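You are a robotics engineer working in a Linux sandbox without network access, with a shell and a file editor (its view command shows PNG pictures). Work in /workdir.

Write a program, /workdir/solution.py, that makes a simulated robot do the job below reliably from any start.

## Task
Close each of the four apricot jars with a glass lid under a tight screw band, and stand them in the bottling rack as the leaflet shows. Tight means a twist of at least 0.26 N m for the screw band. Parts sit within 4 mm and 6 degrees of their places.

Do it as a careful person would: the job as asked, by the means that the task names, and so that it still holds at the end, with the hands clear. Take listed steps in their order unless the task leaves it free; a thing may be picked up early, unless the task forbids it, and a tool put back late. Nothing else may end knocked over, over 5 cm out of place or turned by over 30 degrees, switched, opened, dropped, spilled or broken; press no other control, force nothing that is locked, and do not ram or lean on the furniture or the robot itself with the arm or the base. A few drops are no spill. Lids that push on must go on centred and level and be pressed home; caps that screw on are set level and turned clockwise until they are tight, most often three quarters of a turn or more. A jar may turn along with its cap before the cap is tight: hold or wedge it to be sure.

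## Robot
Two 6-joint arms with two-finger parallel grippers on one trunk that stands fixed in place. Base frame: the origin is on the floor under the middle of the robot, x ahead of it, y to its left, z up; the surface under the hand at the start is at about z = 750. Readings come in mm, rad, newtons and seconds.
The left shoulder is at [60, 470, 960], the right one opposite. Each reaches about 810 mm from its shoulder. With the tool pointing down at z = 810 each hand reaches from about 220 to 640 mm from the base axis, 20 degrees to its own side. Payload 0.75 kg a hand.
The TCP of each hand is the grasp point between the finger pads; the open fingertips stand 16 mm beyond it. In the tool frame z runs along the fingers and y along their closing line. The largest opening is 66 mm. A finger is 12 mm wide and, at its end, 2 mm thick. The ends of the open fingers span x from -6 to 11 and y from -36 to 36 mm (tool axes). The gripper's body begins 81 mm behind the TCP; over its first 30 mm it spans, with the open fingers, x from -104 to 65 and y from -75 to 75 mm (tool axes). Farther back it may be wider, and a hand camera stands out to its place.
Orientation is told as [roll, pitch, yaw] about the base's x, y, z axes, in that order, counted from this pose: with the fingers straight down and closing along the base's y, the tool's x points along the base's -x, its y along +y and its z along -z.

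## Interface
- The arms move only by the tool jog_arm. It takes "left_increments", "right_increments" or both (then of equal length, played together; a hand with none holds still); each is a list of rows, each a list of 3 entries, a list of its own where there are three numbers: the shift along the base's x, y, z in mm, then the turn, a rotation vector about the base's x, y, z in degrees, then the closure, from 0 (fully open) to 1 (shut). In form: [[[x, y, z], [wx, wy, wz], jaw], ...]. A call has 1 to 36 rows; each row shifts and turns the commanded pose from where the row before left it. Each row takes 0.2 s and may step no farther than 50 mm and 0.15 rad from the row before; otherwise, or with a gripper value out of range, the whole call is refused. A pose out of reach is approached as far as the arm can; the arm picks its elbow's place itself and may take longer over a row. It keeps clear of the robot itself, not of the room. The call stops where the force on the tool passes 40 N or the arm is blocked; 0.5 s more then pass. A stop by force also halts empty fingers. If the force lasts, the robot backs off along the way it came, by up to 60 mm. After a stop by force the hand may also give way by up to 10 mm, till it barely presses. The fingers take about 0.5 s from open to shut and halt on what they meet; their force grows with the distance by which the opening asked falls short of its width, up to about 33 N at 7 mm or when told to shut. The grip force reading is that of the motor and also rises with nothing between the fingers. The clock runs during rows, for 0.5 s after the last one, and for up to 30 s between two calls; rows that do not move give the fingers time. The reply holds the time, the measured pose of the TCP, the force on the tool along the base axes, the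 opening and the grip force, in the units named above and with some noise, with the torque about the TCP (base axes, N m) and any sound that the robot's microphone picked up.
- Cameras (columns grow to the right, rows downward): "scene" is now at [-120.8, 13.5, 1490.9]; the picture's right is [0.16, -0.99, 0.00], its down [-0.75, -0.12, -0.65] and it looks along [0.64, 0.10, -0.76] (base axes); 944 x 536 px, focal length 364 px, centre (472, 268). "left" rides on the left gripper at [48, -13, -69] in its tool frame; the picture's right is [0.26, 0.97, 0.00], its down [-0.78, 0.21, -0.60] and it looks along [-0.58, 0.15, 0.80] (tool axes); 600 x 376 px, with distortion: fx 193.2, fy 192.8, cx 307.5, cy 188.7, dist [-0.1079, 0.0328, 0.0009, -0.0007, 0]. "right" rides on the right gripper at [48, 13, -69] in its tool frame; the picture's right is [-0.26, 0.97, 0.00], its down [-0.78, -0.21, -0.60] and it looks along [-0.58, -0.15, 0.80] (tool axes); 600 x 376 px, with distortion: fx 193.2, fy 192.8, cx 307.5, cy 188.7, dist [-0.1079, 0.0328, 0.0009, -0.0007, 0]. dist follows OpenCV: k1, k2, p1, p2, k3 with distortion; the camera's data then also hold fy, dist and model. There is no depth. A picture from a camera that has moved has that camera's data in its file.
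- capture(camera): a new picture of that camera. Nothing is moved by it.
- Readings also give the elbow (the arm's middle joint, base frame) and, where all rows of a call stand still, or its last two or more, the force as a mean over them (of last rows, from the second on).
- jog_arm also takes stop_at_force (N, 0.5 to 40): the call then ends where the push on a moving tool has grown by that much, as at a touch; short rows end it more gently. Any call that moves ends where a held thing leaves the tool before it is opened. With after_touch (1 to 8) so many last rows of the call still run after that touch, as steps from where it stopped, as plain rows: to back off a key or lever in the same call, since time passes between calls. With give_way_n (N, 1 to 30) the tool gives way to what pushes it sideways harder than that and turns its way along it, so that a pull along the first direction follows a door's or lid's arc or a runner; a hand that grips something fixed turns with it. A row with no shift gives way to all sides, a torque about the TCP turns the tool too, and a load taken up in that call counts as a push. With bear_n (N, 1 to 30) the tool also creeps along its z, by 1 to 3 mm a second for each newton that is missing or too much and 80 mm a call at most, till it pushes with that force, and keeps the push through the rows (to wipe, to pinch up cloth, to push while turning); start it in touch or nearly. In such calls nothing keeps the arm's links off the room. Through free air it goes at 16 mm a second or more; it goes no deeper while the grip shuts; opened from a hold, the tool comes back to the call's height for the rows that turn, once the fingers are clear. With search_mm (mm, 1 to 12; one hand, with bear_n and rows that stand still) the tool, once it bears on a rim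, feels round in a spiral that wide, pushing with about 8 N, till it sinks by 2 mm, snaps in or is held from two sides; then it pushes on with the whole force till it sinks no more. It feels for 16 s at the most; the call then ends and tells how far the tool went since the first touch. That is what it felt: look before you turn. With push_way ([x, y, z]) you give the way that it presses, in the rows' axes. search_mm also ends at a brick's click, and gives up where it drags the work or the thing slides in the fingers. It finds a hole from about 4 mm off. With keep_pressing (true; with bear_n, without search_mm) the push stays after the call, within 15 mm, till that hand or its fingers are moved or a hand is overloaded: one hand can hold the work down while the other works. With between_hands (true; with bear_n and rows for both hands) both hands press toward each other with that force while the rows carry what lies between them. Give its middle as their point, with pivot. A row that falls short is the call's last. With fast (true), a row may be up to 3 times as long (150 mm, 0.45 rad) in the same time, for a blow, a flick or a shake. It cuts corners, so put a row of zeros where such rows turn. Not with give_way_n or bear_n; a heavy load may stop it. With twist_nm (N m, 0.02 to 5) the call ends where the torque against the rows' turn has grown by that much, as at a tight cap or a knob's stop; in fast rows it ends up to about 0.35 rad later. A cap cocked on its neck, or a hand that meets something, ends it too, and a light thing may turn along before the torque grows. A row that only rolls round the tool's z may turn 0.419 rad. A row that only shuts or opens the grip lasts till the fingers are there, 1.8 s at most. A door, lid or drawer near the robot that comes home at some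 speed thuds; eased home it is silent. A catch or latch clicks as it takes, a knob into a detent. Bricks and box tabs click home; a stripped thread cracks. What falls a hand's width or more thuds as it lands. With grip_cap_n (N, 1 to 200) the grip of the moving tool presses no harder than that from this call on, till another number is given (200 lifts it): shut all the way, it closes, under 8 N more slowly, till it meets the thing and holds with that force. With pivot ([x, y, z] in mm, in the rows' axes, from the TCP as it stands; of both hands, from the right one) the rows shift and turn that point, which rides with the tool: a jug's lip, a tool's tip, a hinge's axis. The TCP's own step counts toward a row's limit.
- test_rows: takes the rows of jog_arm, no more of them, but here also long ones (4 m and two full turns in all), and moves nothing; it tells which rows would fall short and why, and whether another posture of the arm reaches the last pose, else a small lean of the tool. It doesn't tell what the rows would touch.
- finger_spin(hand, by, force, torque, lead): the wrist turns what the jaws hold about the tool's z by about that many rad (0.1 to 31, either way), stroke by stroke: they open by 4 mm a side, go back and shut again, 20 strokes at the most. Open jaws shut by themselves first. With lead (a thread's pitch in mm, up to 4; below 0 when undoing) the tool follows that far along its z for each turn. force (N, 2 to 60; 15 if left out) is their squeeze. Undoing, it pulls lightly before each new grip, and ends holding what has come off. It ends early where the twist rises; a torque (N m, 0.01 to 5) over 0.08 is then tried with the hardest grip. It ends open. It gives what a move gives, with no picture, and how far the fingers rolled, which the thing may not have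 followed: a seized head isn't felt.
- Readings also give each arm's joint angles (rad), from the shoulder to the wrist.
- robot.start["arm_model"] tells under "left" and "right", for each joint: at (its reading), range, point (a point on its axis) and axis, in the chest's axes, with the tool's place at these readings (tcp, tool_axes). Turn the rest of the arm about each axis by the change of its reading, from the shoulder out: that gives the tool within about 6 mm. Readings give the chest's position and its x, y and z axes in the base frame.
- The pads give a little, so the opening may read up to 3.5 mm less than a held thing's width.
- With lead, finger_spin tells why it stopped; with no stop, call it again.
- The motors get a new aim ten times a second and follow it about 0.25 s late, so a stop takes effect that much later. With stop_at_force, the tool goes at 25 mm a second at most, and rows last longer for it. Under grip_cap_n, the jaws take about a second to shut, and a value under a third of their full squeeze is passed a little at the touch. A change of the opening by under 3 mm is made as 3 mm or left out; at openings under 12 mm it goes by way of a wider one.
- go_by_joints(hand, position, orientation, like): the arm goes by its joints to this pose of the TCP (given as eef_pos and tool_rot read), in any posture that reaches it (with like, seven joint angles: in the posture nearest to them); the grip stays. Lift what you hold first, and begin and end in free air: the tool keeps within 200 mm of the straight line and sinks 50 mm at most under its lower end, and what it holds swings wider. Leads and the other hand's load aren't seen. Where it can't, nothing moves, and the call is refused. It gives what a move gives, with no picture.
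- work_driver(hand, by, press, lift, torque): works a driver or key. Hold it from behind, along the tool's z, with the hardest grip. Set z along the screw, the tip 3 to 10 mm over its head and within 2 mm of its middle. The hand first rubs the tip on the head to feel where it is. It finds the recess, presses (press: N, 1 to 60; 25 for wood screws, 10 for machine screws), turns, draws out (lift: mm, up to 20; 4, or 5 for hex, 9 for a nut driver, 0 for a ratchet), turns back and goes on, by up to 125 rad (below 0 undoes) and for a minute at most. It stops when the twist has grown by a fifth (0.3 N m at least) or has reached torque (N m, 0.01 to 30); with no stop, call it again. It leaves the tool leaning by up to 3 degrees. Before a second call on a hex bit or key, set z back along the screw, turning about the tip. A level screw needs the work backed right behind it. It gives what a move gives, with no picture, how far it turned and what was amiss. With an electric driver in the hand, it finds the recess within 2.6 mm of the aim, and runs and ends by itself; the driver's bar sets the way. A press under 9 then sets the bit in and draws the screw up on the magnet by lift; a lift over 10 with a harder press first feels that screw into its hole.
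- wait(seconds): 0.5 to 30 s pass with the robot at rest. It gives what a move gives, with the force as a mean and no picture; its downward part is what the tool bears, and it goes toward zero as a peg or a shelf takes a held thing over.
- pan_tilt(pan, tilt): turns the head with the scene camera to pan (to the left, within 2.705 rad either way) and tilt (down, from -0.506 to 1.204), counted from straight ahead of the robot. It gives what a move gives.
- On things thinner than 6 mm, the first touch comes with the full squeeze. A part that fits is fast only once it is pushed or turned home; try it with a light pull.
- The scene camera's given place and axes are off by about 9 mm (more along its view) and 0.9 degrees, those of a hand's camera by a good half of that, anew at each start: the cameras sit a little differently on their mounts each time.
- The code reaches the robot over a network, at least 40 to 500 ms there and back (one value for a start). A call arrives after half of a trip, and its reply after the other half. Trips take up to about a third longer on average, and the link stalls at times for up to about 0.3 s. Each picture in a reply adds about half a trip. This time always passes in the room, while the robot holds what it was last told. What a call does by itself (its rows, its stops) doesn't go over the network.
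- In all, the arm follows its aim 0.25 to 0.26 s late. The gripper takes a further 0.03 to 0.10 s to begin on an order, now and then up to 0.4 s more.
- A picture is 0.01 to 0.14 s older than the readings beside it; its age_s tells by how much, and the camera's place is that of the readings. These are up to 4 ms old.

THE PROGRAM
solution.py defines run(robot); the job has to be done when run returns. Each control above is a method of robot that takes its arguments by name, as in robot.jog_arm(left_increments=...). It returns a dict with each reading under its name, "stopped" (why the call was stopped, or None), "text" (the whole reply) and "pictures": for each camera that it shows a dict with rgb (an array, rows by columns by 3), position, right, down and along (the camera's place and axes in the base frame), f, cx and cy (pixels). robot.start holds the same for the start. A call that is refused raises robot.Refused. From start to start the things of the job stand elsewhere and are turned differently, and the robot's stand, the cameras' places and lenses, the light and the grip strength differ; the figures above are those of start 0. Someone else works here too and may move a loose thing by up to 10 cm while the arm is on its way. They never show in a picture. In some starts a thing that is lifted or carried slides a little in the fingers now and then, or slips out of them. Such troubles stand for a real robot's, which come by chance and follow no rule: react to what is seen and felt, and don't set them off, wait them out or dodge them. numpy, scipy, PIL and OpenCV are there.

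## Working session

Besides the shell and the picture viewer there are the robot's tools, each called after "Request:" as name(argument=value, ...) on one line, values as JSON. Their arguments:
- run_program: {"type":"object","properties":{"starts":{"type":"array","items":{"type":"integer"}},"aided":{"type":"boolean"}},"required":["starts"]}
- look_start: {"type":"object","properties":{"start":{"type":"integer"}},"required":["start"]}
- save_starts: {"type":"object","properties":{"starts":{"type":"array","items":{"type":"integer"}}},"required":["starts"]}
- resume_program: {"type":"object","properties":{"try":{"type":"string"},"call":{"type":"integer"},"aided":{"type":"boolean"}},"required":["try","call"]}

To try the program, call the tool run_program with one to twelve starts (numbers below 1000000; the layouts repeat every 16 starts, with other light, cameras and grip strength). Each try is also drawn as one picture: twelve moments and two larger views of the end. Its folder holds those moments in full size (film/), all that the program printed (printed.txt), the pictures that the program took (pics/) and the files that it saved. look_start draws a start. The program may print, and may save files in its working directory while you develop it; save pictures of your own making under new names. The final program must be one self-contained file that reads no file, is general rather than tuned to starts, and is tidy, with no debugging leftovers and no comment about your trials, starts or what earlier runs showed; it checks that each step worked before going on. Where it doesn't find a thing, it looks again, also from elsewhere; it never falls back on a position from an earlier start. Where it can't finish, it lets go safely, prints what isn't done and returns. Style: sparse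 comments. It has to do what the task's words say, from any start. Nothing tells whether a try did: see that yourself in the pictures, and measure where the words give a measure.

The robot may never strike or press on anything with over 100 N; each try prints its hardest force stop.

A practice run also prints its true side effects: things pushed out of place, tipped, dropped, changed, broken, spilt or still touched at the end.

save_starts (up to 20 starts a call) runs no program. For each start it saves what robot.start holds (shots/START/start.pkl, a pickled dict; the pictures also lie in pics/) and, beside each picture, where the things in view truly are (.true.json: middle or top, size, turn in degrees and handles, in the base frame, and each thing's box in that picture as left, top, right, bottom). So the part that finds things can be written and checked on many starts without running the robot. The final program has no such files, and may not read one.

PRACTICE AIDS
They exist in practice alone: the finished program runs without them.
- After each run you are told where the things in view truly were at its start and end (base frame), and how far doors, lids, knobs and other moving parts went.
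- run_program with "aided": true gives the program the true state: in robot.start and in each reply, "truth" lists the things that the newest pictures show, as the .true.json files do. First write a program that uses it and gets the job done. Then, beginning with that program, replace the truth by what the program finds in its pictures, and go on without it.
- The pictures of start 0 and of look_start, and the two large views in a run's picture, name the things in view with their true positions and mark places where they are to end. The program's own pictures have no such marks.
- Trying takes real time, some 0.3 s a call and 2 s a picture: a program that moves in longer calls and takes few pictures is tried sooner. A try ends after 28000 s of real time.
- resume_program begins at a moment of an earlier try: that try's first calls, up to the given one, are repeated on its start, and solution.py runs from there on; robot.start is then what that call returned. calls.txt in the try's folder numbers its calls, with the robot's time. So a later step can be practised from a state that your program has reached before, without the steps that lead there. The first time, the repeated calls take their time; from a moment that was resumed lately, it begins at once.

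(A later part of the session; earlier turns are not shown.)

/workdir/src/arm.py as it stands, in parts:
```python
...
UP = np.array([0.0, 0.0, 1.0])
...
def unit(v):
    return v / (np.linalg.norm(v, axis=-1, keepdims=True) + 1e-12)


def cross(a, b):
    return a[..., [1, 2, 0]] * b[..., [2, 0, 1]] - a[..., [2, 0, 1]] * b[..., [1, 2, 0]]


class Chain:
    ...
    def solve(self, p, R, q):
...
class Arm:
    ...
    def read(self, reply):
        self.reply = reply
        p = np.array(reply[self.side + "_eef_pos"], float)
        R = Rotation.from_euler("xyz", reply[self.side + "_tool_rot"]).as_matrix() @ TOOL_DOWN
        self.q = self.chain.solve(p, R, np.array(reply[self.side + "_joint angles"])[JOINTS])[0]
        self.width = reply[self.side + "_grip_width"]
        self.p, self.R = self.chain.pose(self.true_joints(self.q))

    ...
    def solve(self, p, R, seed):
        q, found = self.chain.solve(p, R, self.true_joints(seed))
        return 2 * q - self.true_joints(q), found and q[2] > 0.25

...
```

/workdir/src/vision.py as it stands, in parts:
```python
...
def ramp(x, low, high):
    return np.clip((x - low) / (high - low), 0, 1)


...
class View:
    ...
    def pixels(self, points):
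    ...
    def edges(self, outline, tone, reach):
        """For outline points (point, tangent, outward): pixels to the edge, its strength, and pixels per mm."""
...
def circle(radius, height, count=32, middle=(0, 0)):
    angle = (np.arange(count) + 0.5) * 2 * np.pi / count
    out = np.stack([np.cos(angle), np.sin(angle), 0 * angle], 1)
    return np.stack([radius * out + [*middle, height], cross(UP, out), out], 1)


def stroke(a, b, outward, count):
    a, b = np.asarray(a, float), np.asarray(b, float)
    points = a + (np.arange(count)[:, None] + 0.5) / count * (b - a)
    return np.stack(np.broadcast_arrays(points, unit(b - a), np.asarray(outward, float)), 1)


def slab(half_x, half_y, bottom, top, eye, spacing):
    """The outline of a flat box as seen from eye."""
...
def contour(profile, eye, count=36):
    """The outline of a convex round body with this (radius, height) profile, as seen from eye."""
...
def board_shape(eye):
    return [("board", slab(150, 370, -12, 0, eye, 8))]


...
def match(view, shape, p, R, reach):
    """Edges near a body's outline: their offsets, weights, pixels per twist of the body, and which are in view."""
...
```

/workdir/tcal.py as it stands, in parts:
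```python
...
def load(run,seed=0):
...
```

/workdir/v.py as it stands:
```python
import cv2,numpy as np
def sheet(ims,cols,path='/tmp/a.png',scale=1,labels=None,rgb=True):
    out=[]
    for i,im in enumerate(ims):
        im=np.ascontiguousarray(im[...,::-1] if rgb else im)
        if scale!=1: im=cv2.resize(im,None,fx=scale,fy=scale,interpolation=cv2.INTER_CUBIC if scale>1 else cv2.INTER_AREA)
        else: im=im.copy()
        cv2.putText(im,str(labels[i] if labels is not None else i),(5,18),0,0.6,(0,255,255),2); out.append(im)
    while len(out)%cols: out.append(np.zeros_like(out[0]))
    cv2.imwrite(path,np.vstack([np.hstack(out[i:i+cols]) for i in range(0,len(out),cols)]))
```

```bash
cd /workdir; cat src/vision.py; cat src/calib.py; cat lib.py; cat tcal.py
```

```text
LEVER = 200.0


def twisted(p, R, twist):
    """A pose shifted by twist[:3] and turned in place by twist[3:] / LEVER."""
    return p + twist[:3], turn(twist[3:] / LEVER) @ R


def twist_between(p0, R0, p1, R1):
    return np.r_[p1 - p0, LEVER * turn_of(R1 @ R0.T)]


def ramp(x, low, high):
    return np.clip((x - low) / (high - low), 0, 1)


TONES = {
    "board": lambda light, red, yellow: ramp(red + yellow, 0.33, -0.02),
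    "metal": lambda light, red, yellow: ramp(0.4 * red + yellow, 0.01, -0.11),
    "rim": lambda light, red, yellow: 3 * light,
    "dark": lambda light, red, yellow: ramp(np.exp(light), 0.8, 0.1),
    "warm": lambda light, red, yellow: ramp(yellow, 0.1, 0.55),
    "green": lambda light, red, yellow: ramp(red, 0.02, -0.22),
    "lid": lambda light, red, yellow: ramp(np.exp(light), 1.0, 0.45) * 0.7 + ramp(yellow, 0.16, -0.06) * 0.5,
    "any": lambda light, red, yellow: np.dstack([1.5 * light, 4 * red, 2.5 * yellow]),
}


class View:
    """A picture with its camera. Colours are log ratios, counted from the colour of the board."""

    def __init__(self, picture):
        self.rgb = np.asarray(picture["rgb"])
        self.p = np.array(picture["position"], float)
        self.R = Rotation.from_matrix(np.array([picture["right"], picture["down"], picture["along"]]).T).as_matrix()
        self.focal = np.array([picture["f"], picture.get("fy", picture["f"])])
        self.middle = np.array([picture["cx"], picture["cy"]])
        self.lens = picture.get("dist", [0] * 5)
        r, g, b = cv2.split(np.log(cv2.GaussianBlur(self.rgb.astype(np.float32), (0, 0), 0.7) + 4))
        self.raw = np.dstack([g, r - g, g - b])
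        self.clear = np.ones(g.shape, np.uint8)
        self.balance(np.array([5, 0.04, 0.12]))

    def balance(self, white):
        self.white, self.tones = white, {}

    def tone(self, name):
        if name not in self.tones:
            self.tones[name] = TONES[name](*cv2.split(self.raw - np.float32(self.white))).astype(np.float32)
        return self.tones[name]

    def pixels(self, points):
        local = (points - self.p) @ self.R
        xy = local[..., :2] / np.maximum(local[..., 2:], 1e-3)
        xy = xy * np.minimum(1, 4 / (np.linalg.norm(xy, axis=-1, keepdims=True) + 1e-9))
        x, y, rr = xy[..., 0], xy[..., 1], (xy ** 2).sum(-1)
        k1, k2, p1, p2, k3 = self.lens
        gain = 1 + rr * (k1 + rr * (k2 + rr * k3))
        return self.middle + self.focal * np.stack([x * gain + 2 * p1 * x * y + p2 * (rr + 2 * x * x),
                                                    y * gain + 2 * p2 * x * y + p1 * (rr + 2 * y * y)], -1)

    def at(self, image, pixels):
        grid = np.clip(pixels, -9, 9999).astype(np.float32)
        return cv2.remap(image, grid if grid.ndim == 3 else grid[None], None, cv2.INTER_LINEAR)

    def edges(self, outline, tone, reach):
        """For outline points (point, tangent, outward): pixels to the edge, its strength, and pixels per mm."""
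        points, along, outward = outline.transpose(1, 0, 2)
        spot = self.pixels(points)
        slope = np.stack([self.pixels(points + 0.1 * e) - spot for e in np.eye(3)], -1) * 10
        tangent = unit(np.einsum("nij,nj->ni", slope, along))
        normal = tangent[:, ::-1] * [1, -1]
        gain = np.einsum("ni,nij->nj", normal, slope)
        side = np.where((gain * outward).sum(1) < 0, -1, 1)[:, None]
        normal, gain = normal * side, gain * side
        steps = np.arange(-int(2 * reach) - 4, int(2 * reach) + 5) / 2
        line = spot[:, None] + steps[:, None] * normal[:, None]
        profile = sum(self.at(self.tone(tone), line + s * tangent[:, None]) for s in (-1.5, 0, 1.5)) / 3
        inner, centre, outer = profile[:, :-6], profile[:, 3:-3], profile[:, 6:]
        if tone == "any":
            strength = np.linalg.norm(inner - outer, axis=2)
        elif tone == "rim":
            strength = 2 * centre - inner - outer - 0.5 * np.abs(inner - outer)
        else:
            strength = inner - outer
        steps, rows = steps[3:-3], np.arange(len(spot))
        usable = self.at(self.clear, line)
        usable = (usable[:, :-6] & usable[:, 6:]) > 0
        merit = np.minimum(strength, 0.4 + 0.2 * strength) * np.exp(-0.5 * (steps / reach) ** 2) * usable
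        best = merit[:, 1:-1].argmax(1) + 1
        for _ in range(2):
            best = np.clip(best + np.sign(strength[rows, best + 1] - strength[rows, best - 1]).astype(int)
                           * (np.maximum(strength[rows, best + 1], strength[rows, best - 1]) > strength[rows, best]),
                           1, len(steps) - 2)
        before, peak, after = (strength[rows, best + k] for k in (-1, 0, 1))
        offset = steps[best] + 0.25 * np.clip((after - before) / (2 * peak - before - after + 1e-6), -1, 1)
        seen = usable[:, len(steps) // 2]
        found = ramp(peak, 0.08, 0.3) * seen * usable[rows, best] * (peak >= np.maximum(before, after))
        return offset, found, gain, seen


def circle(radius, height, count=32, middle=(0, 0)):
    angle = (np.arange(count) + 0.5) * 2 * np.pi / count
    out = np.stack([np.cos(angle), np.sin(angle), 0 * angle], 1)
    return np.stack([radius * out + [*middle, height], cross(UP, out), out], 1)


def stroke(a, b, outward, count):
    a, b = np.asarray(a, float), np.asarray(b, float)
    points = a + (np.arange(count)[:, None] + 0.5) / count * (b - a)
    return np.stack(np.broadcast_arrays(points, unit(b - a), np.asarray(outward, float)), 1)


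def slab(half_x, half_y, bottom, top, eye, spacing):
    """The outline of a flat box as seen from eye."""
    parts = []
    for out, half, length in (([1, 0, 0], half_x, half_y), ([-1, 0, 0], half_x, half_y),
                              ([0, 1, 0], half_y, half_x), ([0, -1, 0], half_y, half_x)):
        out = np.array(out, float)
        middle, along = half * out + UP * (bottom if eye @ out > half else top), cross(UP, out) * length
        parts.append(stroke(middle - along, middle + along, out, int(2 * length / spacing)))
    return np.vstack(parts)


def contour(profile, eye, count=36):
    """The outline of a convex round body with this (radius, height) profile, as seen from eye."""
    profile = np.array([(0, profile[0][1]), *profile, (0, profile[-1][1])], float)
    normals = unit(np.diff(profile, axis=0)[:, ::-1] * [1, -1])
    out = circle(1, 0, count)[:, 2]
    facing = [nr * (out @ eye - r) + nh * (eye[2] - h) > 0 for (r, h), (nr, nh) in zip(profile, normals)]
    parts = []
    for i in range(1, len(normals)):
        (r, h), (nr, nh) = profile[i], normals[i]
        ring = circle(r, h, count)
        ring[:, 2] = ring[:, 0] - UP * profile[:, 1].mean()
        parts.append(ring[facing[i - 1] != facing[i]])
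        grazing = (r - nh * (eye[2] - h) / nr) / (np.hypot(*eye[:2]) + 1e-9) if nr > 0.01 else 2
        for side in (-1, 1) if abs(grazing) < 1 else ():
            angle = np.arctan2(eye[1], eye[0]) + side * np.arccos(grazing)
            way, (r1, h1) = np.array([np.cos(angle), np.sin(angle), 0]), profile[i + 1]
            parts.append(stroke(r * way + h * UP, r1 * way + h1 * UP, nr * way + nh * UP, int((h1 - h) / 6) + 1))
    return np.vstack(parts)


def board_shape(eye):
    return [("board", slab(150, 370, -12, 0, eye, 8))]


def rack_shape(eye):
    return [("metal", slab(88, 88, 0, 4, eye, 8)),
            ("rim", np.vstack([circle(CUP_RIM[0], CUP_RIM[1], 28, (x, y)) for x in (-45, 45) for y in (-45, 45)]))]


CUP_RIM = [32.7, 35]


def match(view, shape, p, R, reach):
    """Edges near a body's outline: their offsets, weights, pixels per twist of the body, and which are in view."""
    found = []
    for tone, outline in shape((view.p - p) @ R):
        if len(outline):
            outline = outline @ R.T
            lever = outline[:, 0].copy()
            outline[:, 0] += p
            offset, weight, gain, seen = view.edges(outline, tone, reach)
            found.append((offset, weight, np.hstack([gain, cross(lever, gain) / LEVER]), seen))
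    return [np.concatenate(part) for part in zip(*found)]


def align(view, shape, p, R, expected, stiffness, reaches):
    """Moves a body till its outline lies on the picture's edges; stiffness ties it to the expected pose."""
    for reach in reaches:
        offset, weight, gain, seen = match(view, shape, p, R, reach)
        pull, step = twist_between(p, R, *expected), np.zeros(6)
        for scale in (reach / 2, reach / 3, reach / 4):
            w = weight / (1 + ((offset - gain @ step) / scale) ** 2) / max(1, scale) ** 2
            firmness = (gain.T * w) @ gain + stiffness
            step = np.linalg.solve(firmness, (gain.T * w) @ offset + stiffness @ pull)
        p, R = twisted(p, R, step)
    hits = (weight * np.exp(-0.5 * (offset - gain @ step) ** 2)).sum()
    return p, R, hits, seen.sum(), firmness


LEVEL = np.eye(3)
FLAT = [0, 1, 5]
CHANCE = np.random.default_rng(0)


def carried(lever):
    """Turns a twist about one point into the same twist about a point this far from it."""
    matrix = np.eye(6)
    matrix[:3, 3:] = cross(np.eye(3), lever).T / LEVER
    return matrix


def spring(shift, degrees):
    return np.diag(1 / np.r_[np.ones(3) * shift, np.ones(3) * np.radians(degrees) * LEVER] ** 2)


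class Fixture:
    def __init__(self, shape, p, R):
        self.shape, self.p, self.R = shape, np.asarray(p, float), R


def sight(view, fixtures, shift, degrees, reaches, tries=1):
    """Corrects the pose of a view's camera by the outlines of known things. Gives the share of them found."""
    outlines = []
    for thing in fixtures:
        for tone, outline in thing.shape((view.p - thing.p) @ thing.R):
            outline = outline @ thing.R.T
            outline[:, 0] += thing.p - view.p
            spot = view.pixels(outline[:, 0] + view.p)
            outlines.append((tone, outline[(np.abs(spot - view.middle) < view.middle + 60).all(1)]))
    if sum(len(outline) for _, outline in outlines) < 10:
        return 0
    stiffness, best = spring(shift, degrees), None
    for attempt in range(tries):
        start = twisted(view.p, LEVEL, CHANCE.normal(size=6) / np.sqrt(np.diag(stiffness)) * (attempt > 0))
        p, R, hits, seen, _ = align(view, lambda eye: outlines, *start, (view.p, LEVEL), stiffness, reaches)
        moved = twist_between(view.p, LEVEL, p, R)
        merit = hits - 0.5 * moved @ stiffness @ moved
        if best is None or merit > best[0]:
            best = merit, p, R, hits / (seen + 5)
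    _, p, R, share = best
    view.p, view.R = view.p - (p - view.p) @ R, R.T @ view.R
    return share


TRIM_SPREAD = np.r_[[7.0] * 6, 0.01, 0.6, 1.5, 4, 4, 0.01, [6.0] * 3, [2.0] * 3]


def adjust(arms, views, fixtures):
    """One least-squares step for the arms' trims, the fixtures' places and the views' camera poses."""
    first = 18 * len(arms) + 3 * len(fixtures)
    size = first + 6 * len(views)
    terms = []

    def term(columns, matrix, wanted, weight, scale, whole=False):
        terms.append((np.concatenate(columns), matrix, wanted, weight, scale, whole))

    for i, arm in enumerate(arms):
        term([18 * i + np.arange(18)], np.diag(1 / TRIM_SPREAD), -arm.trim / TRIM_SPREAD, 1, 99)
        if arm.tips is not None:
            term([18 * i + 12 + np.arange(3)], np.eye(3) / 0.4, (arm.tips - arm.trim[12:15]) / 0.4, 1, 99)
    for k, view in enumerate(views):
        own, i = first + 6 * k + np.arange(6), arms.index(view.arm)
        p, R, sway = view.arm.camera(view.q)
        term([own, 18 * i + np.arange(18)], np.hstack([np.eye(6), -sway]) / 0.6,
             twist_between(view.p, view.R, p, R) / 0.6, 1, 5, True)
        for j, thing in enumerate(fixtures):
            offset, weight, gain, _ = match(view, thing.shape, thing.p, thing.R, 2.5)
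            term([own, 18 * len(arms) + 3 * j + np.arange(3)],
                 np.hstack([-gain @ carried(thing.p - view.p), gain[:, FLAT]]), offset, weight, 0.8)
    step = np.zeros(size)
    for attempt in range(8):
        firmness, push = 1e-4 * np.eye(size), np.zeros(size)
        for columns, matrix, wanted, weight, scale, whole in terms:
            miss = (wanted - matrix @ step[columns]) ** 2
            w = weight / (1 + (miss.sum() if whole else miss) / scale ** 2)
            firmness[np.ix_(columns, columns)] += (matrix.T * w) @ matrix
            push[columns] += (matrix.T * w) @ wanted
        step = np.linalg.solve(firmness, push)
    for i, arm in enumerate(arms):
        arm.trim = arm.trim + step[18 * i:18 * i + 18]
    for j, thing in enumerate(fixtures):
        twist = np.zeros(6)
        twist[FLAT] = step[18 * len(arms) + 3 * j:][:3]
        thing.p, thing.R = twisted(thing.p, thing.R, twist)
    for k, view in enumerate(views):
        view.p, view.R = twisted(view.p, view.R, step[first + 6 * k:][:6])


def calibrate(arms, views, fixtures):
    """Finds each arm's joint offsets and camera mount from views of the board and the rack."""
    for shift, degrees, reaches, tries in ((12, 3, (24, 16, 12, 8, 6, 4, 3, 2.5), 10), (4, 1, (10, 8, 6, 4, 3, 2.5), 4),
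                                           (1.5, 0.4, (5, 4, 3, 2.5), 1), (1, 0.3, (3, 2.5), 1)):
        shares = []
        for view in views:
            view.p, view.R, _ = view.arm.camera(view.q)
            shares.append(sight(view, fixtures, shift, degrees, reaches, tries))
        for _ in range(3):
            adjust(arms, views, fixtures)
    return shares
import pickle,sys,glob,time,json
from v import sheet
for f in ('arm','vision','calib','parts'):
    try: src=open(f'/workdir/src/{f}.py').read()
    except FileNotFoundError: continue
    exec(compile(src,f'src/{f}.py','exec'))
np.set_printoptions(suppress=True,precision=2,linewidth=220)
def overlay(view,items,k=1,gamma=0.7):
    im=cv2.resize((255*(view.rgb/255.)**gamma).astype(np.uint8),None,fx=k,fy=k,interpolation=cv2.INTER_CUBIC)
    for shape,p,R in items:
        for tone,o in shape((view.p-p)@R):
            if len(o):
              for u in view.pixels(o[:,0]@R.T+p):
                if 0<=u[0]<view.rgb.shape[1] and 0<=u[1]<view.rgb.shape[0]: cv2.circle(im,(int((u[0]+.5)*k),int((u[1]+.5)*k)),1 if k>1 else 0,(0,255,0) if tone not in('rim','any') else (255,0,255),-1)
    return im
class Rb:
    def __init__(s,start): s.start=start
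def tr(truth,n): return [t for t in truth if t['name'].split()[-1]==n]
from lib import *
def load(run,seed=0):
    D=pickle.load(open(run+'/cal.pkl','rb')); rb=Rb(dict(D['start'],pictures=D['first']))
    arms=[Arm(rb,'left'),Arm(rb,'right')]; views=[]; rng=np.random.default_rng(seed)
    B=np.array(tr(D['start']['truth'],'board')[0]['centre'])+[0,0,6.]; e=np.r_[rng.normal(0,10,2),0]; Rz=turn(UP*rng.normal(0,0.012))
    fx=[Fixture(board_shape,B+e,Rz),Fixture(rack_shape,B+e+[-15,0,0]+np.r_[rng.normal(0,1.5,2),0],Rz)]
    for a in arms:
        vs=[]
        for v in D['views']:
            if v['side']==a.side: a.q=v['q']; vs.append(a.view_of(v['pic']))
        g=np.random.default_rng(0).uniform(-1,1,(1500,3))*[130,350,0]+B
        for v in vs: v.bright=v.raw[...,0]-np.percentile(v.raw[:130,:,0],75)
        a.plain=np.percentile([v.bright for v in vs],80,axis=0)
        clear=cv2.erode((a.plain>-0.85).astype(np.uint8),np.ones((7,7),np.uint8))
        ws=[]
        for v in vs:
            v.clear=clear; u=v.pixels(g); ok=v.at(clear,u)[0]>0; f=v.at(v.raw,u)[0][ok]; v.w=np.median(f,0) if len(f)>50 else np.array([5,.04,.12]); ws.append(v.w)
        for v in vs: v.balance(np.r_[v.w[0],np.median(ws,0)[1:]])
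        views+=vs
    return D,arms,views,fx,B
if __name__=='__main__':
  for s in sys.argv[1:]:
    D,arms,views,fx,B=load(f'runs/017_start{s}'); t=time.time()
    sh=calibrate(arms,views,fx)
    print(s,'t%.1f'%(time.time()-t),'board err',fx[0].p-B,np.degrees(turn_of(fx[0].R))[2].round(2),'rack',(fx[1].p-fx[0].p)@fx[0].R,np.degrees(turn_of(fx[1].R@fx[0].R.T))[2].round(2))
    for a in arms:
        print('  ',a.trim.round(1)); vs=[v for v in views if v.arm is a]
        E=np.array([twist_between(v.p,v.R,*a.camera(v.q)[:2]) for v in vs]); print('     miss',np.linalg.norm(E,axis=1).round(1),'share',np.round([x for x,v in zip(sh,views) if v.arm is a],1))
    sheet([overlay(v,[(f.shape,f.p,f.R) for f in fx]) for v in views[:12]],3)
    pickle.dump((arms,views,fx,B,D['truth']),open(f'/tmp/cal{s}.pkl','wb'))
```

```bash
cd /workdir; ls src; cat src/p9.py 2>/dev/null || cat p9.py; cat src/dev.py; cat lay.py; cat v.py
```

```text
arm.py
calib.py
dev.py
vision.py
import time
def travel(a,goal,rest=1):
    slack=np.sign(goal-a.q)*a.friction(goal); p,R=a.aim_of(goal,slack)
    try: a.read(a.robot.go_by_joints(hand=a.side,position=p.tolist(),orientation=Rotation.from_matrix(R@TOOL_DOWN).as_euler('xyz').tolist(),like=np.insert(goal,2,0).tolist()))
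    except a.robot.Refused as e: return rest and travel(a,(a.q+goal)/2-[0,0.25,0,0,0,0],0) and travel(a,goal,0)
    band=a.friction(a.q); a.slack=np.clip(slack+goal-a.q,-band,band)
    return not a.reply['stopped']
def posture(a,p,R):
    d=p-a.chain.shoulder; best=None
    for q5 in (1.0,-0.7):
        fx=-R[:,0]+R[:,2]; sp=(np.arctan2(fx[1],fx[0])-np.arctan2(d[1],d[0])+np.pi)%(2*np.pi)-np.pi
        q,ok=a.solve(p,R,np.array([-a.sign*np.arctan2(d[1],d[0]),0.5,1.2,0,q5,a.sign*np.clip(sp,-2.9,2.9)]))
        if ok and abs(q[3])<1.7 and (best is None or abs(q[3])<abs(best[3])): best=q
    return best
def run(robot):
    arms=[Arm(robot,'left'),Arm(robot,'right')]
    def park(a):
        p=a.chain.shoulder+[250,120*a.sign,40]; travel(a,posture(a,p,a.facing(p)))
    for a in arms: park(a)
    robot.pan_tilt(pan=0,tilt=0.85)
    o=robot.capture(camera='scene'); D=dict(start={k:v for k,v in robot.start.items() if k!='pictures'},scene=o['pictures']['scene'],first=robot.start['pictures'],truth=o['truth'],views=[])
    B=np.array([t for t in robot.start['truth'] if 'board' in t['name']][0]['centre'],float)+[0,0,6]; Rk=B+[-15,0,0]
    for a in arms:
        s=a.sign; C=B+[-110,300*s,0]; F=B+[100,300*s,0]; N=B+[-150,60*s,0]
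        poses=[]
        for T,tilt,spin,z in ((C,0,0,920),(F,20,0,910),(C,15,-70,930),(Rk,0,0,1010),(Rk,30,0,905),(Rk,25,-70,930),(N,0,-130,920),(Rk,25,70,930),(N,0,135,910),(Rk,48,20,900)):
            R=a.facing(T,tilt,spin*s); d=R@np.array([-.28,.07*s,.96]); m=R@np.array([48,-13*s,-69.])
            p=T-m+d*(z-T[2]+m[2])/d[2]
            for k in range(20):
                q=posture(a,p,R)
                if q is not None: poses.append(q); break
                p[:2]-=20*unit((p-a.chain.shoulder)[:2])
        for p,tilt,head in (((300,50*s,900),65,-50),((290,60*s,835),60,-45),((290,40*s,805),15,0),((285,280*s,805),5,-10),((290,250*s,920),10,-30)):
            p=np.array(p,float); R=turn(UP*np.radians(head*s))@turn([0,-np.radians(tilt),0])@TOOL_DOWN
            q=posture(a,p,R)
            if q is not None: poses.append(q)
            else: print('no',p)
        for q in poses:
            ok=travel(a,q); time.sleep(0.3); pic=robot.capture(camera=a.side)['pictures'][a.side]
            D['views'].append(dict(side=a.side,q=a.q.copy(),width=a.width,pic=pic,goal=q,p=a.p,R=a.R,reply={k:v for k,v in a.reply.items() if k!='truth'}))
            if not ok or np.abs(a.q-q).max()>0.06: print(a.side,len(D['views']),ok,np.degrees(q),np.degrees(a.q),a.reply['stopped'])
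        park(a)
    pickle.dump(D,open('cal.pkl','wb'))
import pickle
np.set_printoptions(suppress=True,precision=1,linewidth=200)
def show(a,tag,p=None):
    o=a.reply; s=a.side
    print('%-10s t%.0f'%(tag,o['clock']),a.p,'' if p is None else 'err %s'%(a.p-p),'lean',np.degrees(a.R[:2,2]),'w',a.width,'F',np.array(o[s+'_wrist_force']),'Tz',o[s+'_wrist_torque'][2],[l for l in o['text'].split('\n') if not any(l.startswith(k) for k in ('clock','left_','right_','chest','head','left joints','right joints'))])
def tru(robot,near,cam='scene'):
    o=robot.capture(camera=cam)
    print('    truth:',[(t['name'][:7],t['centre'],t.get('yaw'),t.get('tilt')) for t in o['truth'] if np.hypot(*(np.array(t['centre'])-near)[:2])<45 and 'bottl' not in t['name']])
def near(reply,name,p):
    l=[t for t in reply['truth'] if name in t['name'].split()[-1]]
    return min(l,key=lambda t:np.hypot(*(np.array(t['centre'])-p)[:2]))
def st(a,p,names=('jar','lid','band')):
    out=''
    for n in names:
        t=near(a.reply,n,p); out+=' %s(%d,%d,%d y%d t%d)'%(n,*t['centre'],t['yaw'],t['tilt'])
    return out
def cal0(robot):
    a=Arm(robot,'left'); b=Arm(robot,'right')
    a.zero=np.array([-2.2,-4.8,7.6,6.8,1.1,-6.1])/200; a.sag=np.array([0,.5,-2,-28,3.8,0])/200; a.read(robot.start)
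    b.zero=np.array([-2.2,-8.2,10.3,7.5,.6,0])/200; b.sag=np.array([0,.6,-2.6,1.7,4.3,0])/200; b.read(robot.start)
    return a,b
def brief(a,tag,p,names=('jar','lid','band')):
    o=a.reply; print('%-8s t%.0f'%(tag,o['clock']),a.p,'w%.1f'%a.width,'Fz%.0f'%o[a.side+'_wrist_force'][2],'Tz%.2f'%o[a.side+'_wrist_torque'][2],st(a,p,names),(o['stopped'] or '')[:60])
import json,numpy as np
def things(s):
    th={}
    for k in (s%16,s%16+16):
      for c in ['scene','left','right']:
        for t in json.load(open(f'shots/{k}/pics/000_{c}.true.json'))['things']:
            if not any(u['name']==t['name'] and np.linalg.norm(np.array(u['centre'])-t['centre'])<30 for u in th.values()): th[len(th)]=t
    return list(th.values())
if __name__=='__main__':
  for s in range(16):
    T=things(s); B=[t for t in T if 'board' in t['name']][0]['centre']; out='%2d B(%d,%d) '%(s,B[0],B[1])
    for n in ('jar','lid','band'):
        l=[t for t in T if t['name'].endswith(n)]
        out+=' %s%d:'%(n,len(l))+','.join('%d%s'%(np.hypot(t['centre'][0]-60,abs(t['centre'][1])-470),'T%d'%t['tilt'] if t.get('tilt',0)>2 else '') for t in l)
    P=np.array([t['centre'][:2] for t in T if t['name'].split()[-1] in('jar','lid','band')]); D=np.linalg.norm(P[:,None]-P,axis=2)+np.eye(len(P))*999
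    print(out,' mind %d'%D.min(),' toSt %d'%np.linalg.norm(P-[320,0],axis=1).min())
import cv2,numpy as np
def sheet(ims,cols,path='/tmp/a.png',scale=1,labels=None,rgb=True):
    out=[]
    for i,im in enumerate(ims):
        im=np.ascontiguousarray(im[...,::-1] if rgb else im)
        if scale!=1: im=cv2.resize(im,None,fx=scale,fy=scale,interpolation=cv2.INTER_CUBIC if scale>1 else cv2.INTER_AREA)
        else: im=im.copy()
        cv2.putText(im,str(labels[i] if labels is not None else i),(5,18),0,0.6,(0,255,255),2); out.append(im)
    while len(out)%cols: out.append(np.zeros_like(out[0]))
    cv2.imwrite(path,np.vstack([np.hstack(out[i:i+cols]) for i in range(0,len(out),cols)]))
```

```bash
cd /workdir; python3 tcal.py 36 37; cat start0/pics/000_scene.json; python3 -c "
import pickle
D=pickle.load(open('runs/017_start37/cal.pkl','rb'))
for t in D['start']['truth']: print(t)
"
```

```text
36 t9.7 board err [ 4.5 -6.7  0. ] -0.35 rack [-15.9   -0.54   0.  ] -0.06
   [-1.4  2.9  0.6 10.8 -4.4  0.9  0.  -0.2 -0.6  0.1 -1.4  0.   1.8  7.5 -6.1  0.7 -1.2 -0.3]
     miss [0.7 0.7 1.1 1.1 1.2 0.7 0.9 2.1 1.7 6.5 1.2 1.  1.3 1.  6.5] share [0.7 0.8 0.5 0.7 0.5 0.5 0.5 0.6 0.7 0.4 0.3 0.4 0.4 0.3 0.5]
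   [-3.9  1.8  6.9  3.7  2.5 -0.5  0.  -0.2 -1.5 -0.4 -2.6  0.  -2.1 -0.5 -5.6 -2.3 -0.3 -0. ]
     miss [1.5 1.  4.7 1.1 2.9 1.8 1.  2.1 1.4 5.4 8.9 1.2 1.  1.5 1.1] share [0.6 0.6 0.6 0.7 0.6 0.7 0.7 0.6 0.5 0.5 0.3 0.3 0.4 0.4 0.5]
37 t9.2 board err [5.16 3.71 0.  ] 0.2 rack [-15.38  -1.47   0.  ] -0.05
   [ -3.4   2.    6.4   7.1  -1.3  -4.7   0.   -0.2  -1.5   5.2   0.8   0.   11.7   3.7 -12.2  -2.    0.2   0.2]
     miss [1.1 1.1 1.4 1.3 0.6 1.  1.1 1.8 1.9 2.  1.8 3.7 0.6 1.2 2.5] share [0.8 0.6 0.5 0.6 0.5 0.4 0.5 0.6 0.6 0.3 0.3 0.3 0.3 0.3 0.5]
   [ 3.1 -1.2  9.2 -5.  -8.5 -7.4  0.   0.1 -2.1 -1.3  0.4  0.   3.8  5.2 -8.5  0.2 -0.6 -0.7]
     miss [0.9 0.6 1.7 1.5 1.6 1.6 0.5 1.4 2.8 2.1 2.7 3.  1.2 2.1 3.5] share [0.7 0.7 0.6 0.7 0.6 0.7 0.7 0.5 0.5 0.3 0.3 0.3 0.3 0.3 0.5]
{"position": [-120.8, 13.5, 1490.9], "right": [0.1558, -0.9878, 0.0], "down": [-0.7526, -0.1187, -0.6477], "along": [0.6397, 0.1009, -0.7619], "f": 364.2, "cx": 472.0, "cy": 268.0, "age_s": 0.123}{'name': 'apricot preserve jar', 'centre': [667.0, 238.0, 804.0], 'size': [58.0, 58.0, 84.0], 'yaw': -131.0, 'tilt': 0, 'foot_top_z': [762.0, 846.0]}
{'name': 'glass jar lid', 'centre': [641.0, 415.0, 760.0], 'size': [49.0, 49.0, 20.0], 'yaw': 58.0, 'tilt': 0, 'foot_top_z': [750.0, 770.0]}
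{'name': 'apricot preserve jar', 'centre': [444.0, -198.0, 804.0], 'size': [58.0, 58.0, 84.0], 'yaw': 115.0, 'tilt': 0, 'foot_top_z': [762.0, 846.0]}
{'name': 'glass jar lid', 'centre': [684.0, -262.0, 772.0], 'size': [49.0, 49.0, 20.0], 'yaw': -16.0, 'tilt': 0, 'foot_top_z': [762.0, 782.0]}
{'name': 'apricot preserve jar', 'centre': [533.0, 239.0, 804.0], 'size': [58.0, 58.0, 84.0], 'yaw': 32.0, 'tilt': 0, 'foot_top_z': [762.0, 846.0]}
{'name': 'glass jar lid', 'centre': [442.0, 212.0, 772.0], 'size': [49.0, 49.0, 20.0], 'yaw': 72.0, 'tilt': 0, 'foot_top_z': [762.0, 782.0]}
{'name': 'apricot preserve jar', 'centre': [546.0, -244.0, 804.0], 'size': [58.0, 58.0, 84.0], 'yaw': 66.0, 'tilt': 0, 'foot_top_z': [762.0, 846.0]}
{'name': 'glass jar lid', 'centre': [705.0, -127.0, 772.0], 'size': [49.0, 49.0, 20.0], 'yaw': 150.0, 'tilt': 0, 'foot_top_z': [762.0, 782.0]}
{'name': 'screw band', 'centre': [630.0, 320.0, 771.0], 'size': [57.0, 57.0, 18.0], 'yaw': -90.0, 'tilt': 0, 'foot_top_z': [762.0, 780.0]}
{'name': 'screw band', 'centre': [605.0, -347.0, 771.0], 'size': [57.0, 57.0, 18.0], 'yaw': 17.0, 'tilt': 0, 'foot_top_z': [762.0, 780.0]}
{'name': 'screw band', 'centre': [470.0, 337.0, 771.0], 'size': [57.0, 57.0, 18.0], 'yaw': 89.0, 'tilt': 0, 'foot_top_z': [762.0, 780.0]}
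{'name': 'screw band', 'centre': [519.0, -374.0, 771.0], 'size': [57.0, 57.0, 18.0], 'yaw': 178.0, 'tilt': 0, 'foot_top_z': [762.0, 780.0]}
{'name': 'bottling rack', 'centre': [555.0, -10.0, 784.0], 'size': [191.0, 176.0, 44.0], 'yaw': -90.0, 'tilt': 0, 'foot_top_z': [762.0, 806.0]}
{'name': 'bottling board', 'centre': [570.0, -10.0, 756.0], 'size': [740.0, 300.0, 12.0], 'yaw': -90.0, 'tilt': 0, 'foot_top_z': [750.0, 762.0]}
{'name': 'khaki shorts', 'centre': [591.0, -524.0, 783.0], 'corners': [[442.0, -486.0, 752.0], [467.0, -605.0, 753.0], [696.0, -579.0, 751.0], [665.0, -431.0, 784.0]], 'top_z': 865.0, 'own_corners': [[601.0, -478.0, 751.0], [472.0, -487.0, 751.0], [473.0, -591.0, 756.0], [621.0, -617.0, 752.0]], 'lies_open': 0.18, 'neck': [515.0, -544.0, 751.0]}
```

View /tmp/a.png

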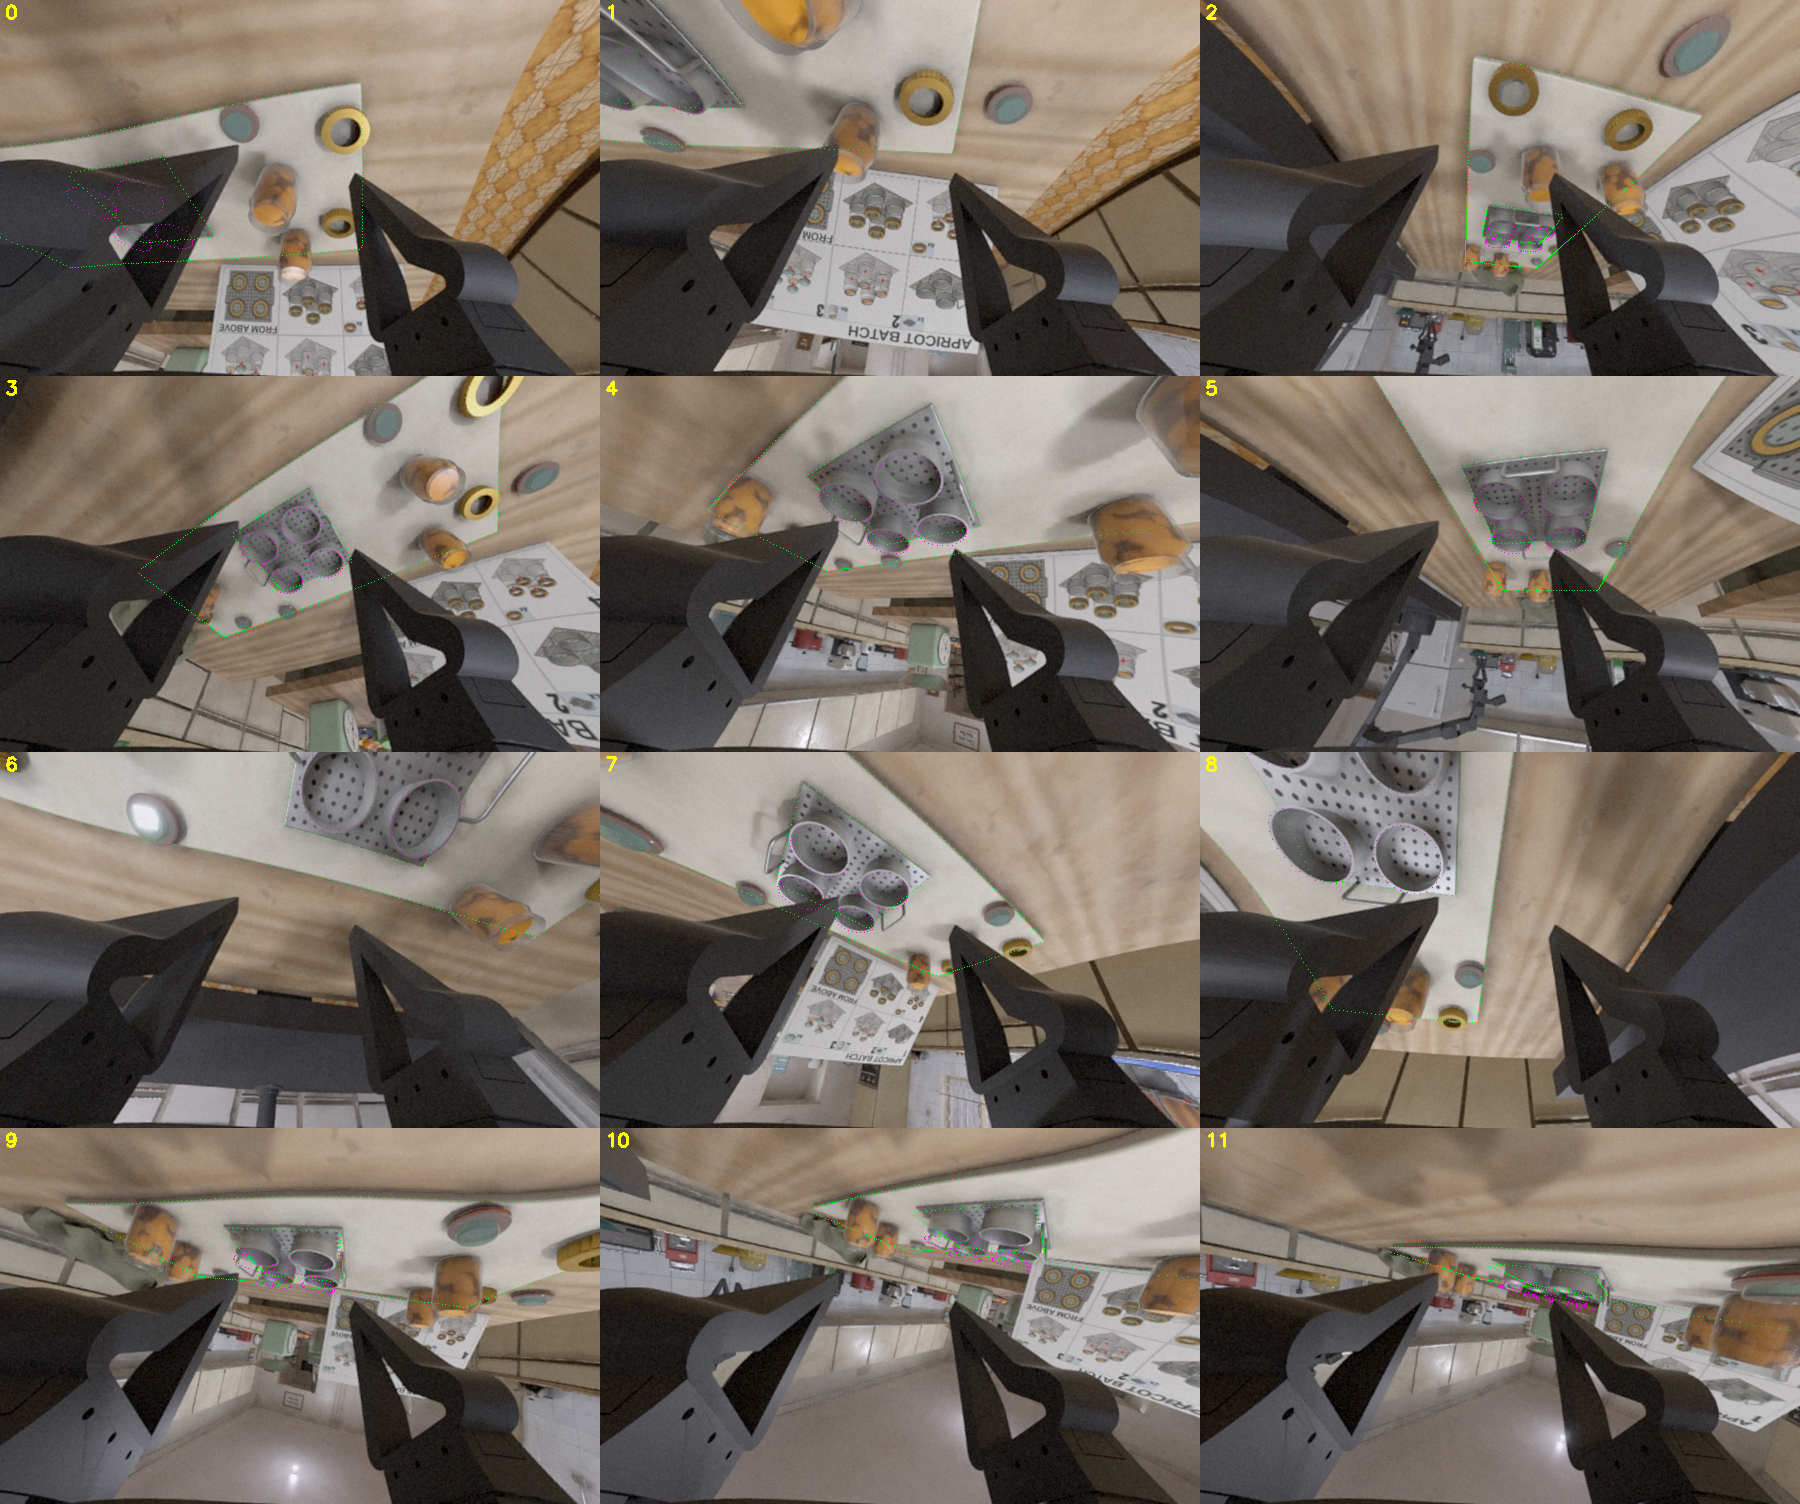

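```bash
cd /workdir; python3 - <<'E'
import re
s=open('src/vision.py').read()
a=s.index('def slab('); b=s.index('def contour(')
s=s[:a]+'''def slab(half_x, half_y, top, eye, spacing):
    """The top edges of a flat box: those whose side face shows from eye, and the others."""
    parts = [np.zeros((0, 3, 3))], [np.zeros((0, 3, 3))]
    for out, half, length in (([1, 0, 0], half_x, half_y), ([-1, 0, 0], half_x, half_y),
                              ([0, 1, 0], half_y, half_x), ([0, -1, 0], half_y, half_x)):
        out = np.array(out, float)
        middle, along = half * out + UP * top, cross(UP, out) * length
        parts[int(eye @ out < half)].append(stroke(middle - along, middle + along, out, int(2 * length / spacing)))
    return np.vstack(parts[0]), np.vstack(parts[1])


'''+s[b:]
a=s.index('def board_shape('); b=s.index('def match(')
s=s[:a]+'''def board_shape(eye):
    return list(zip(("bright", "board"), slab(150, 370, 0, eye, 8)))


def rack_shape(eye):
    near, far = slab(K[0], K[0], K[1], eye, 8)
    near[:, 0, 2] = K[4]
    return [("metal", near), ("metal", far),
            ("rim", np.vstack([circle(K[2], K[3], 28, (x, y)) for x in (-45, 45) for y in (-45, 45)]))]


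K = [88, 4, 32.7, 35, 0]


'''+s[b:]
s=s.replace('''    "metal": lambda''','''    "bright": lambda light, red, yellow: ramp(light - 1.5 * (red + yellow), -0.7, 0.1),
    "metal": lambda''')
open('src/vision.py','w').write(s)
E
python3 tcal.py 36 37 38 39 42 45 12 2 | grep -v '^   \['
```

```text
36 t11.9 board err [ 1.19 -6.3   0.  ] -0.61 rack [-16.28  -1.29   0.  ] -0.19
     miss [1.  0.4 1.5 1.1 1.5 1.6 0.8 0.7 0.7 0.9 1.3 0.5 0.9 1.5 0.5] share [0.7 0.7 0.5 0.7 0.5 0.5 0.5 0.7 0.7 0.5 0.5 0.4 0.4 0.4 0.6]
     miss [0.6 0.8 1.9 0.4 0.6 1.5 0.4 1.  0.7 0.3 1.1 0.8 0.8 1.  0.7] share [0.6 0.6 0.6 0.7 0.6 0.7 0.7 0.6 0.6 0.5 0.4 0.4 0.4 0.6 0.5]
37 t11.4 board err [2.95 3.54 0.  ] 0.27 rack [-15.91  -1.76   0.  ] 0.05
     miss [0.7 1.5 1.3 0.8 0.7 1.5 1.  1.  0.8 1.1 0.6 1.  2.  0.6 0.8] share [0.7 0.6 0.5 0.6 0.4 0.5 0.5 0.6 0.6 0.4 0.4 0.3 0.4 0.5 0.5]
     miss [0.7 0.8 1.1 0.7 0.9 1.7 0.8 1.  1.  0.4 1.3 1.2 1.4 1.  0.6] share [0.8 0.7 0.6 0.7 0.6 0.7 0.7 0.6 0.5 0.5 0.4 0.4 0.4 0.3 0.6]
38 t10.3 board err [-0.65  1.83  0.  ] -0.02 rack [-15.83  -1.91   0.  ] 0.08
     miss [0.7 1.7 0.7 0.5 0.5 1.3 0.4 1.  1.6 1.  0.9 1.8 0.7 1.  0.9] share [0.5 0.7 0.5 0.6 0.5 0.5 0.5 0.6 0.7 0.6 0.5 0.4 0.4 0.5 0.7]
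     miss [0.9 1.2 0.9 1.6 1.3 1.3 1.  1.  1.  0.6 1.5 1.5 0.8 0.8 0.9] share [0.7 0.5 0.6 0.6 0.5 0.6 0.6 0.5 0.5 0.5 0.5 0.3 0.5 0.4 0.6]
39 t11.3 board err [-3.7  -3.01  0.  ] -0.37 rack [-15.84  -1.06   0.  ] -0.01
     miss [0.8 1.5 1.2 0.5 0.7 1.6 1.6 1.2 1.  1.3 0.3 1.3 1.1 0.6 0.4] share [0.9 0.4 0.6 0.7 0.5 0.5 0.6 0.7 0.7 0.5 0.4 0.4 0.5 0.8 0.7]
     miss [1.2 1.2 0.8 1.2 1.3 1.2 1.3 1.2 0.9 0.9 1.9 0.2 1.5 0.7 0.7] share [0.7 0.6 0.6 0.8 0.6 0.6 0.7 0.5 0.6 0.5 0.4 0.3 0.4 0.4 0.5]
42 t11.0 board err [5.77 2.55 0.  ] 0.35 rack [-16.76  -1.72   0.  ] -0.23
     miss [1.4 1.9 1.1 1.4 1.6 1.4 1.1 0.8 1.1 0.9 0.5 0.8 1.9 1.4 0.9] share [0.6 0.5 0.4 0.6 0.5 0.4 0.4 0.6 0.6 0.5 0.5 0.4 0.5 0.5 0.5]
     miss [0.6 1.4 1.5 0.7 0.6 1.5 1.3 1.  0.6 0.6 1.5 2.4 1.2 0.5 0.6] share [0.6 0.5 0.5 0.6 0.5 0.6 0.6 0.5 0.5 0.4 0.3 0.3 0.3 0.6 0.4]
45 t11.3 board err [4.84 2.85 0.  ] 0.78 rack [-16.56  -0.75   0.  ] -0.18
     miss [1.2 1.1 2.4 1.6 1.3 1.2 1.1 0.9 1.  1.3 1.5 1.4 1.8 0.8 0.6] share [0.9 0.6 0.5 0.7 0.6 0.4 0.6 0.7 0.7 0.5 0.4 0.4 0.4 0.3 0.6]
     miss [0.5 1.9 0.6 0.7 1.2 2.2 1.8 1.5 1.  1.  1.  2.1 1.3 0.8 0.8] share [0.7 0.6 0.6 0.7 0.6 0.6 0.7 0.6 0.6 0.5 0.4 0.3 0.4 0.3 0.5]
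12 t12.4 board err [2.34 5.19 0.  ] 0.42 rack [-15.85  -0.59   0.  ] 0.11
     miss [1.  1.3 0.9 0.7 0.4 1.6 1.1 1.4 1.2 1.2 1.  1.  2.  0.9 0.7] share [0.6 0.4 0.5 0.6 0.4 0.4 0.5 0.6 0.6 0.4 0.4 0.3 0.4 0.6 0.5]
     miss [0.7 1.1 2.  1.  1.5 1.8 0.6 1.1 1.1 0.9 2.2 0.7 1.4 0.9 0.9] share [0.7 0.5 0.6 0.7 0.6 0.6 0.7 0.4 0.5 0.4 0.5 0.3 0.3 0.4 0.6]
2 t11.1 board err [-1.14  2.82  0.  ] -0.05 rack [-16.78  -1.95   0.  ] -0.07
     miss [1.1 1.1 1.  1.9 1.1 1.  1.1 1.  1.3 1.4 2.7 1.  1.6 1.4 0.9] share [0.6 0.8 0.5 0.7 0.6 0.5 0.4 0.6 0.6 0.4 0.5 0.4 0.4 0.3 0.6]
     miss [1.  1.  1.1 0.7 1.7 1.7 0.7 1.1 0.8 0.9 0.7 0.5 1.  1.9 1. ] share [0.5 0.7 0.7 0.7 0.6 0.6 0.6 0.6 0.6 0.4 0.4 0.4 0.4 0.6 0.6]
```

```bash
cd /workdir; cat > tk.py <<'E'
from lib import *
import lib
# joint linear fit of shape constants, marginalising each view's pose
names=['plate_h','far_z','rim_r','rim_z','near_z','cup_dx','cup_dy','cup_sx','cup_sy','plate_dx','plate_dy','board_hx','board_hy','du','dv','f']
H=np.zeros((16,16)); g=np.zeros(16)
for s in (36,37,38,39,42,45,12,2):
    arms,views,fx,B,truth=pickle.load(open(f'/tmp/cal{s}.pkl','rb'))
    Hs=np.zeros((16,16)); gs=np.zeros(16)
    for v in views:
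        rows=[];offs=[];ws=[]
        for j,(f,p) in enumerate(((fx[0],fx[0].p),(fx[1],fx[0].p+fx[0].R@[-15,0,0]))):
            R=fx[0].R
            for k,(tone,o) in enumerate(f.shape((v.p-p)@R)):
                if not len(o): continue
                w=o@R.T; lever=w[:,0].copy(); w[:,0]+=p
                off,wt,gain,seen=v.edges(w,tone,3)
                gl=gain@R; J=np.zeros((len(o),16)); out=(gl*o[:,2]).sum(1)
                if j==0: J[:,11]=out*abs(o[:,2,0]); J[:,12]=out*abs(o[:,2,1])
                elif k<2: J[:,0]=out; J[:,4 if k==0 else 1]=gl[:,2]; J[:,9:11]=gl[:,:2]
                else: J[:,2]=out; J[:,3]=gl[:,2]; J[:,5:7]=gl[:,:2]; J[:,7:9]=gl[:,:2]*np.sign(o[:,0,:2])
                sp=v.pixels(w[:,0]); t=unit(v.pixels(w[:,0]+0.1*w[:,1])-sp); n=t[:,::-1]*[1,-1]; n*=np.sign(((v.pixels(w[:,0]+0.01*unit(gain))-sp)*n).sum(1))[:,None]
                J[:,13:15]=n; J[:,15]=((sp-v.middle)*n).sum(1)/100
                rows.append(np.hstack([np.hstack([gain,cross(w[:,0]-v.p,gain)/LEVER]),J])); offs.append(off); ws.append(wt)
        A=np.vstack(rows); o=np.concatenate(offs); w0=np.concatenate(ws); x=np.zeros(22)
        for it in range(4):
            w=w0/(1+((o-A@x)/0.8)**2); M=(A.T*w)@A+np.diag([.3]*6+[0]*16); b=(A.T*w)@o
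            x[:6]=np.linalg.solve(M[:6,:6],b[:6])
        S=np.linalg.inv(M[:6,:6]); Hs+=M[6:,6:]-M[6:,:6]@S@M[:6,6:]; gs+=b[6:]-M[6:,:6]@S@b[:6]
    H+=Hs; g+=gs
    print(s,np.linalg.solve(Hs+np.diag([.1]*16),gs))
print(names); print(np.linalg.solve(H+np.diag([.1]*16),g))
print(np.linalg.solve(H+np.diag([.1]*11+[1e6]*5),g))
E
python3 tk.py
```

```text
36 [ 0.05 -0.6   0.7  -1.79  1.83  0.14 -0.7   0.29  0.08  0.49 -0.35  0.02  0.35 -0.16 -0.29  0.15]
37 [-0.38  0.22  0.58 -1.42  2.   -0.08 -0.94  0.05  0.09  0.28 -0.54 -0.14 -0.15  0.16 -0.01  0.13]
38 [-0.22 -0.33  0.56 -1.45  1.79  0.23 -0.73  0.14  0.17  0.34 -0.48 -0.05  0.2   0.01 -0.07  0.14]
39 [-0.2  -0.16  0.59 -1.69  1.42 -0.16 -0.64  0.08  0.13  0.28 -0.19  0.07  0.25 -0.08 -0.22  0.12]
42 [-0.06 -0.46  0.55 -1.72  1.37 -0.23 -0.76  0.09  0.11  0.04 -0.4   0.    0.33 -0.12 -0.04  0.06]
45 [-0.05  0.06  0.62 -1.67  1.02 -0.08 -0.43  0.07  0.12  0.32 -0.13  0.01  0.47 -0.07 -0.12  0.1 ]
12 [-0.37  0.08  0.59 -1.54  1.66 -0.09 -0.09  0.06  0.02  0.21  0.11  0.   -0.12 -0.31 -0.23  0.24]
2 [-0.03 -0.21  0.58 -1.64  1.27 -0.2  -1.01  0.16  0.15  0.07 -0.51  0.12  0.81 -0.19  0.   -0.1 ]
['plate_h', 'far_z', 'rim_r', 'rim_z', 'near_z', 'cup_dx', 'cup_dy', 'cup_sx', 'cup_sy', 'plate_dx', 'plate_dy', 'board_hx', 'board_hy', 'du', 'dv', 'f']
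[-0.15 -0.18  0.59 -1.61  1.56 -0.06 -0.67  0.11  0.11  0.24 -0.33  0.01  0.27 -0.1  -0.12  0.1 ]
[-0.17 -0.19  0.58 -1.6   1.57 -0.1  -0.69  0.11  0.1   0.23 -0.35 -0.    0.   -0.   -0.    0.  ]
```

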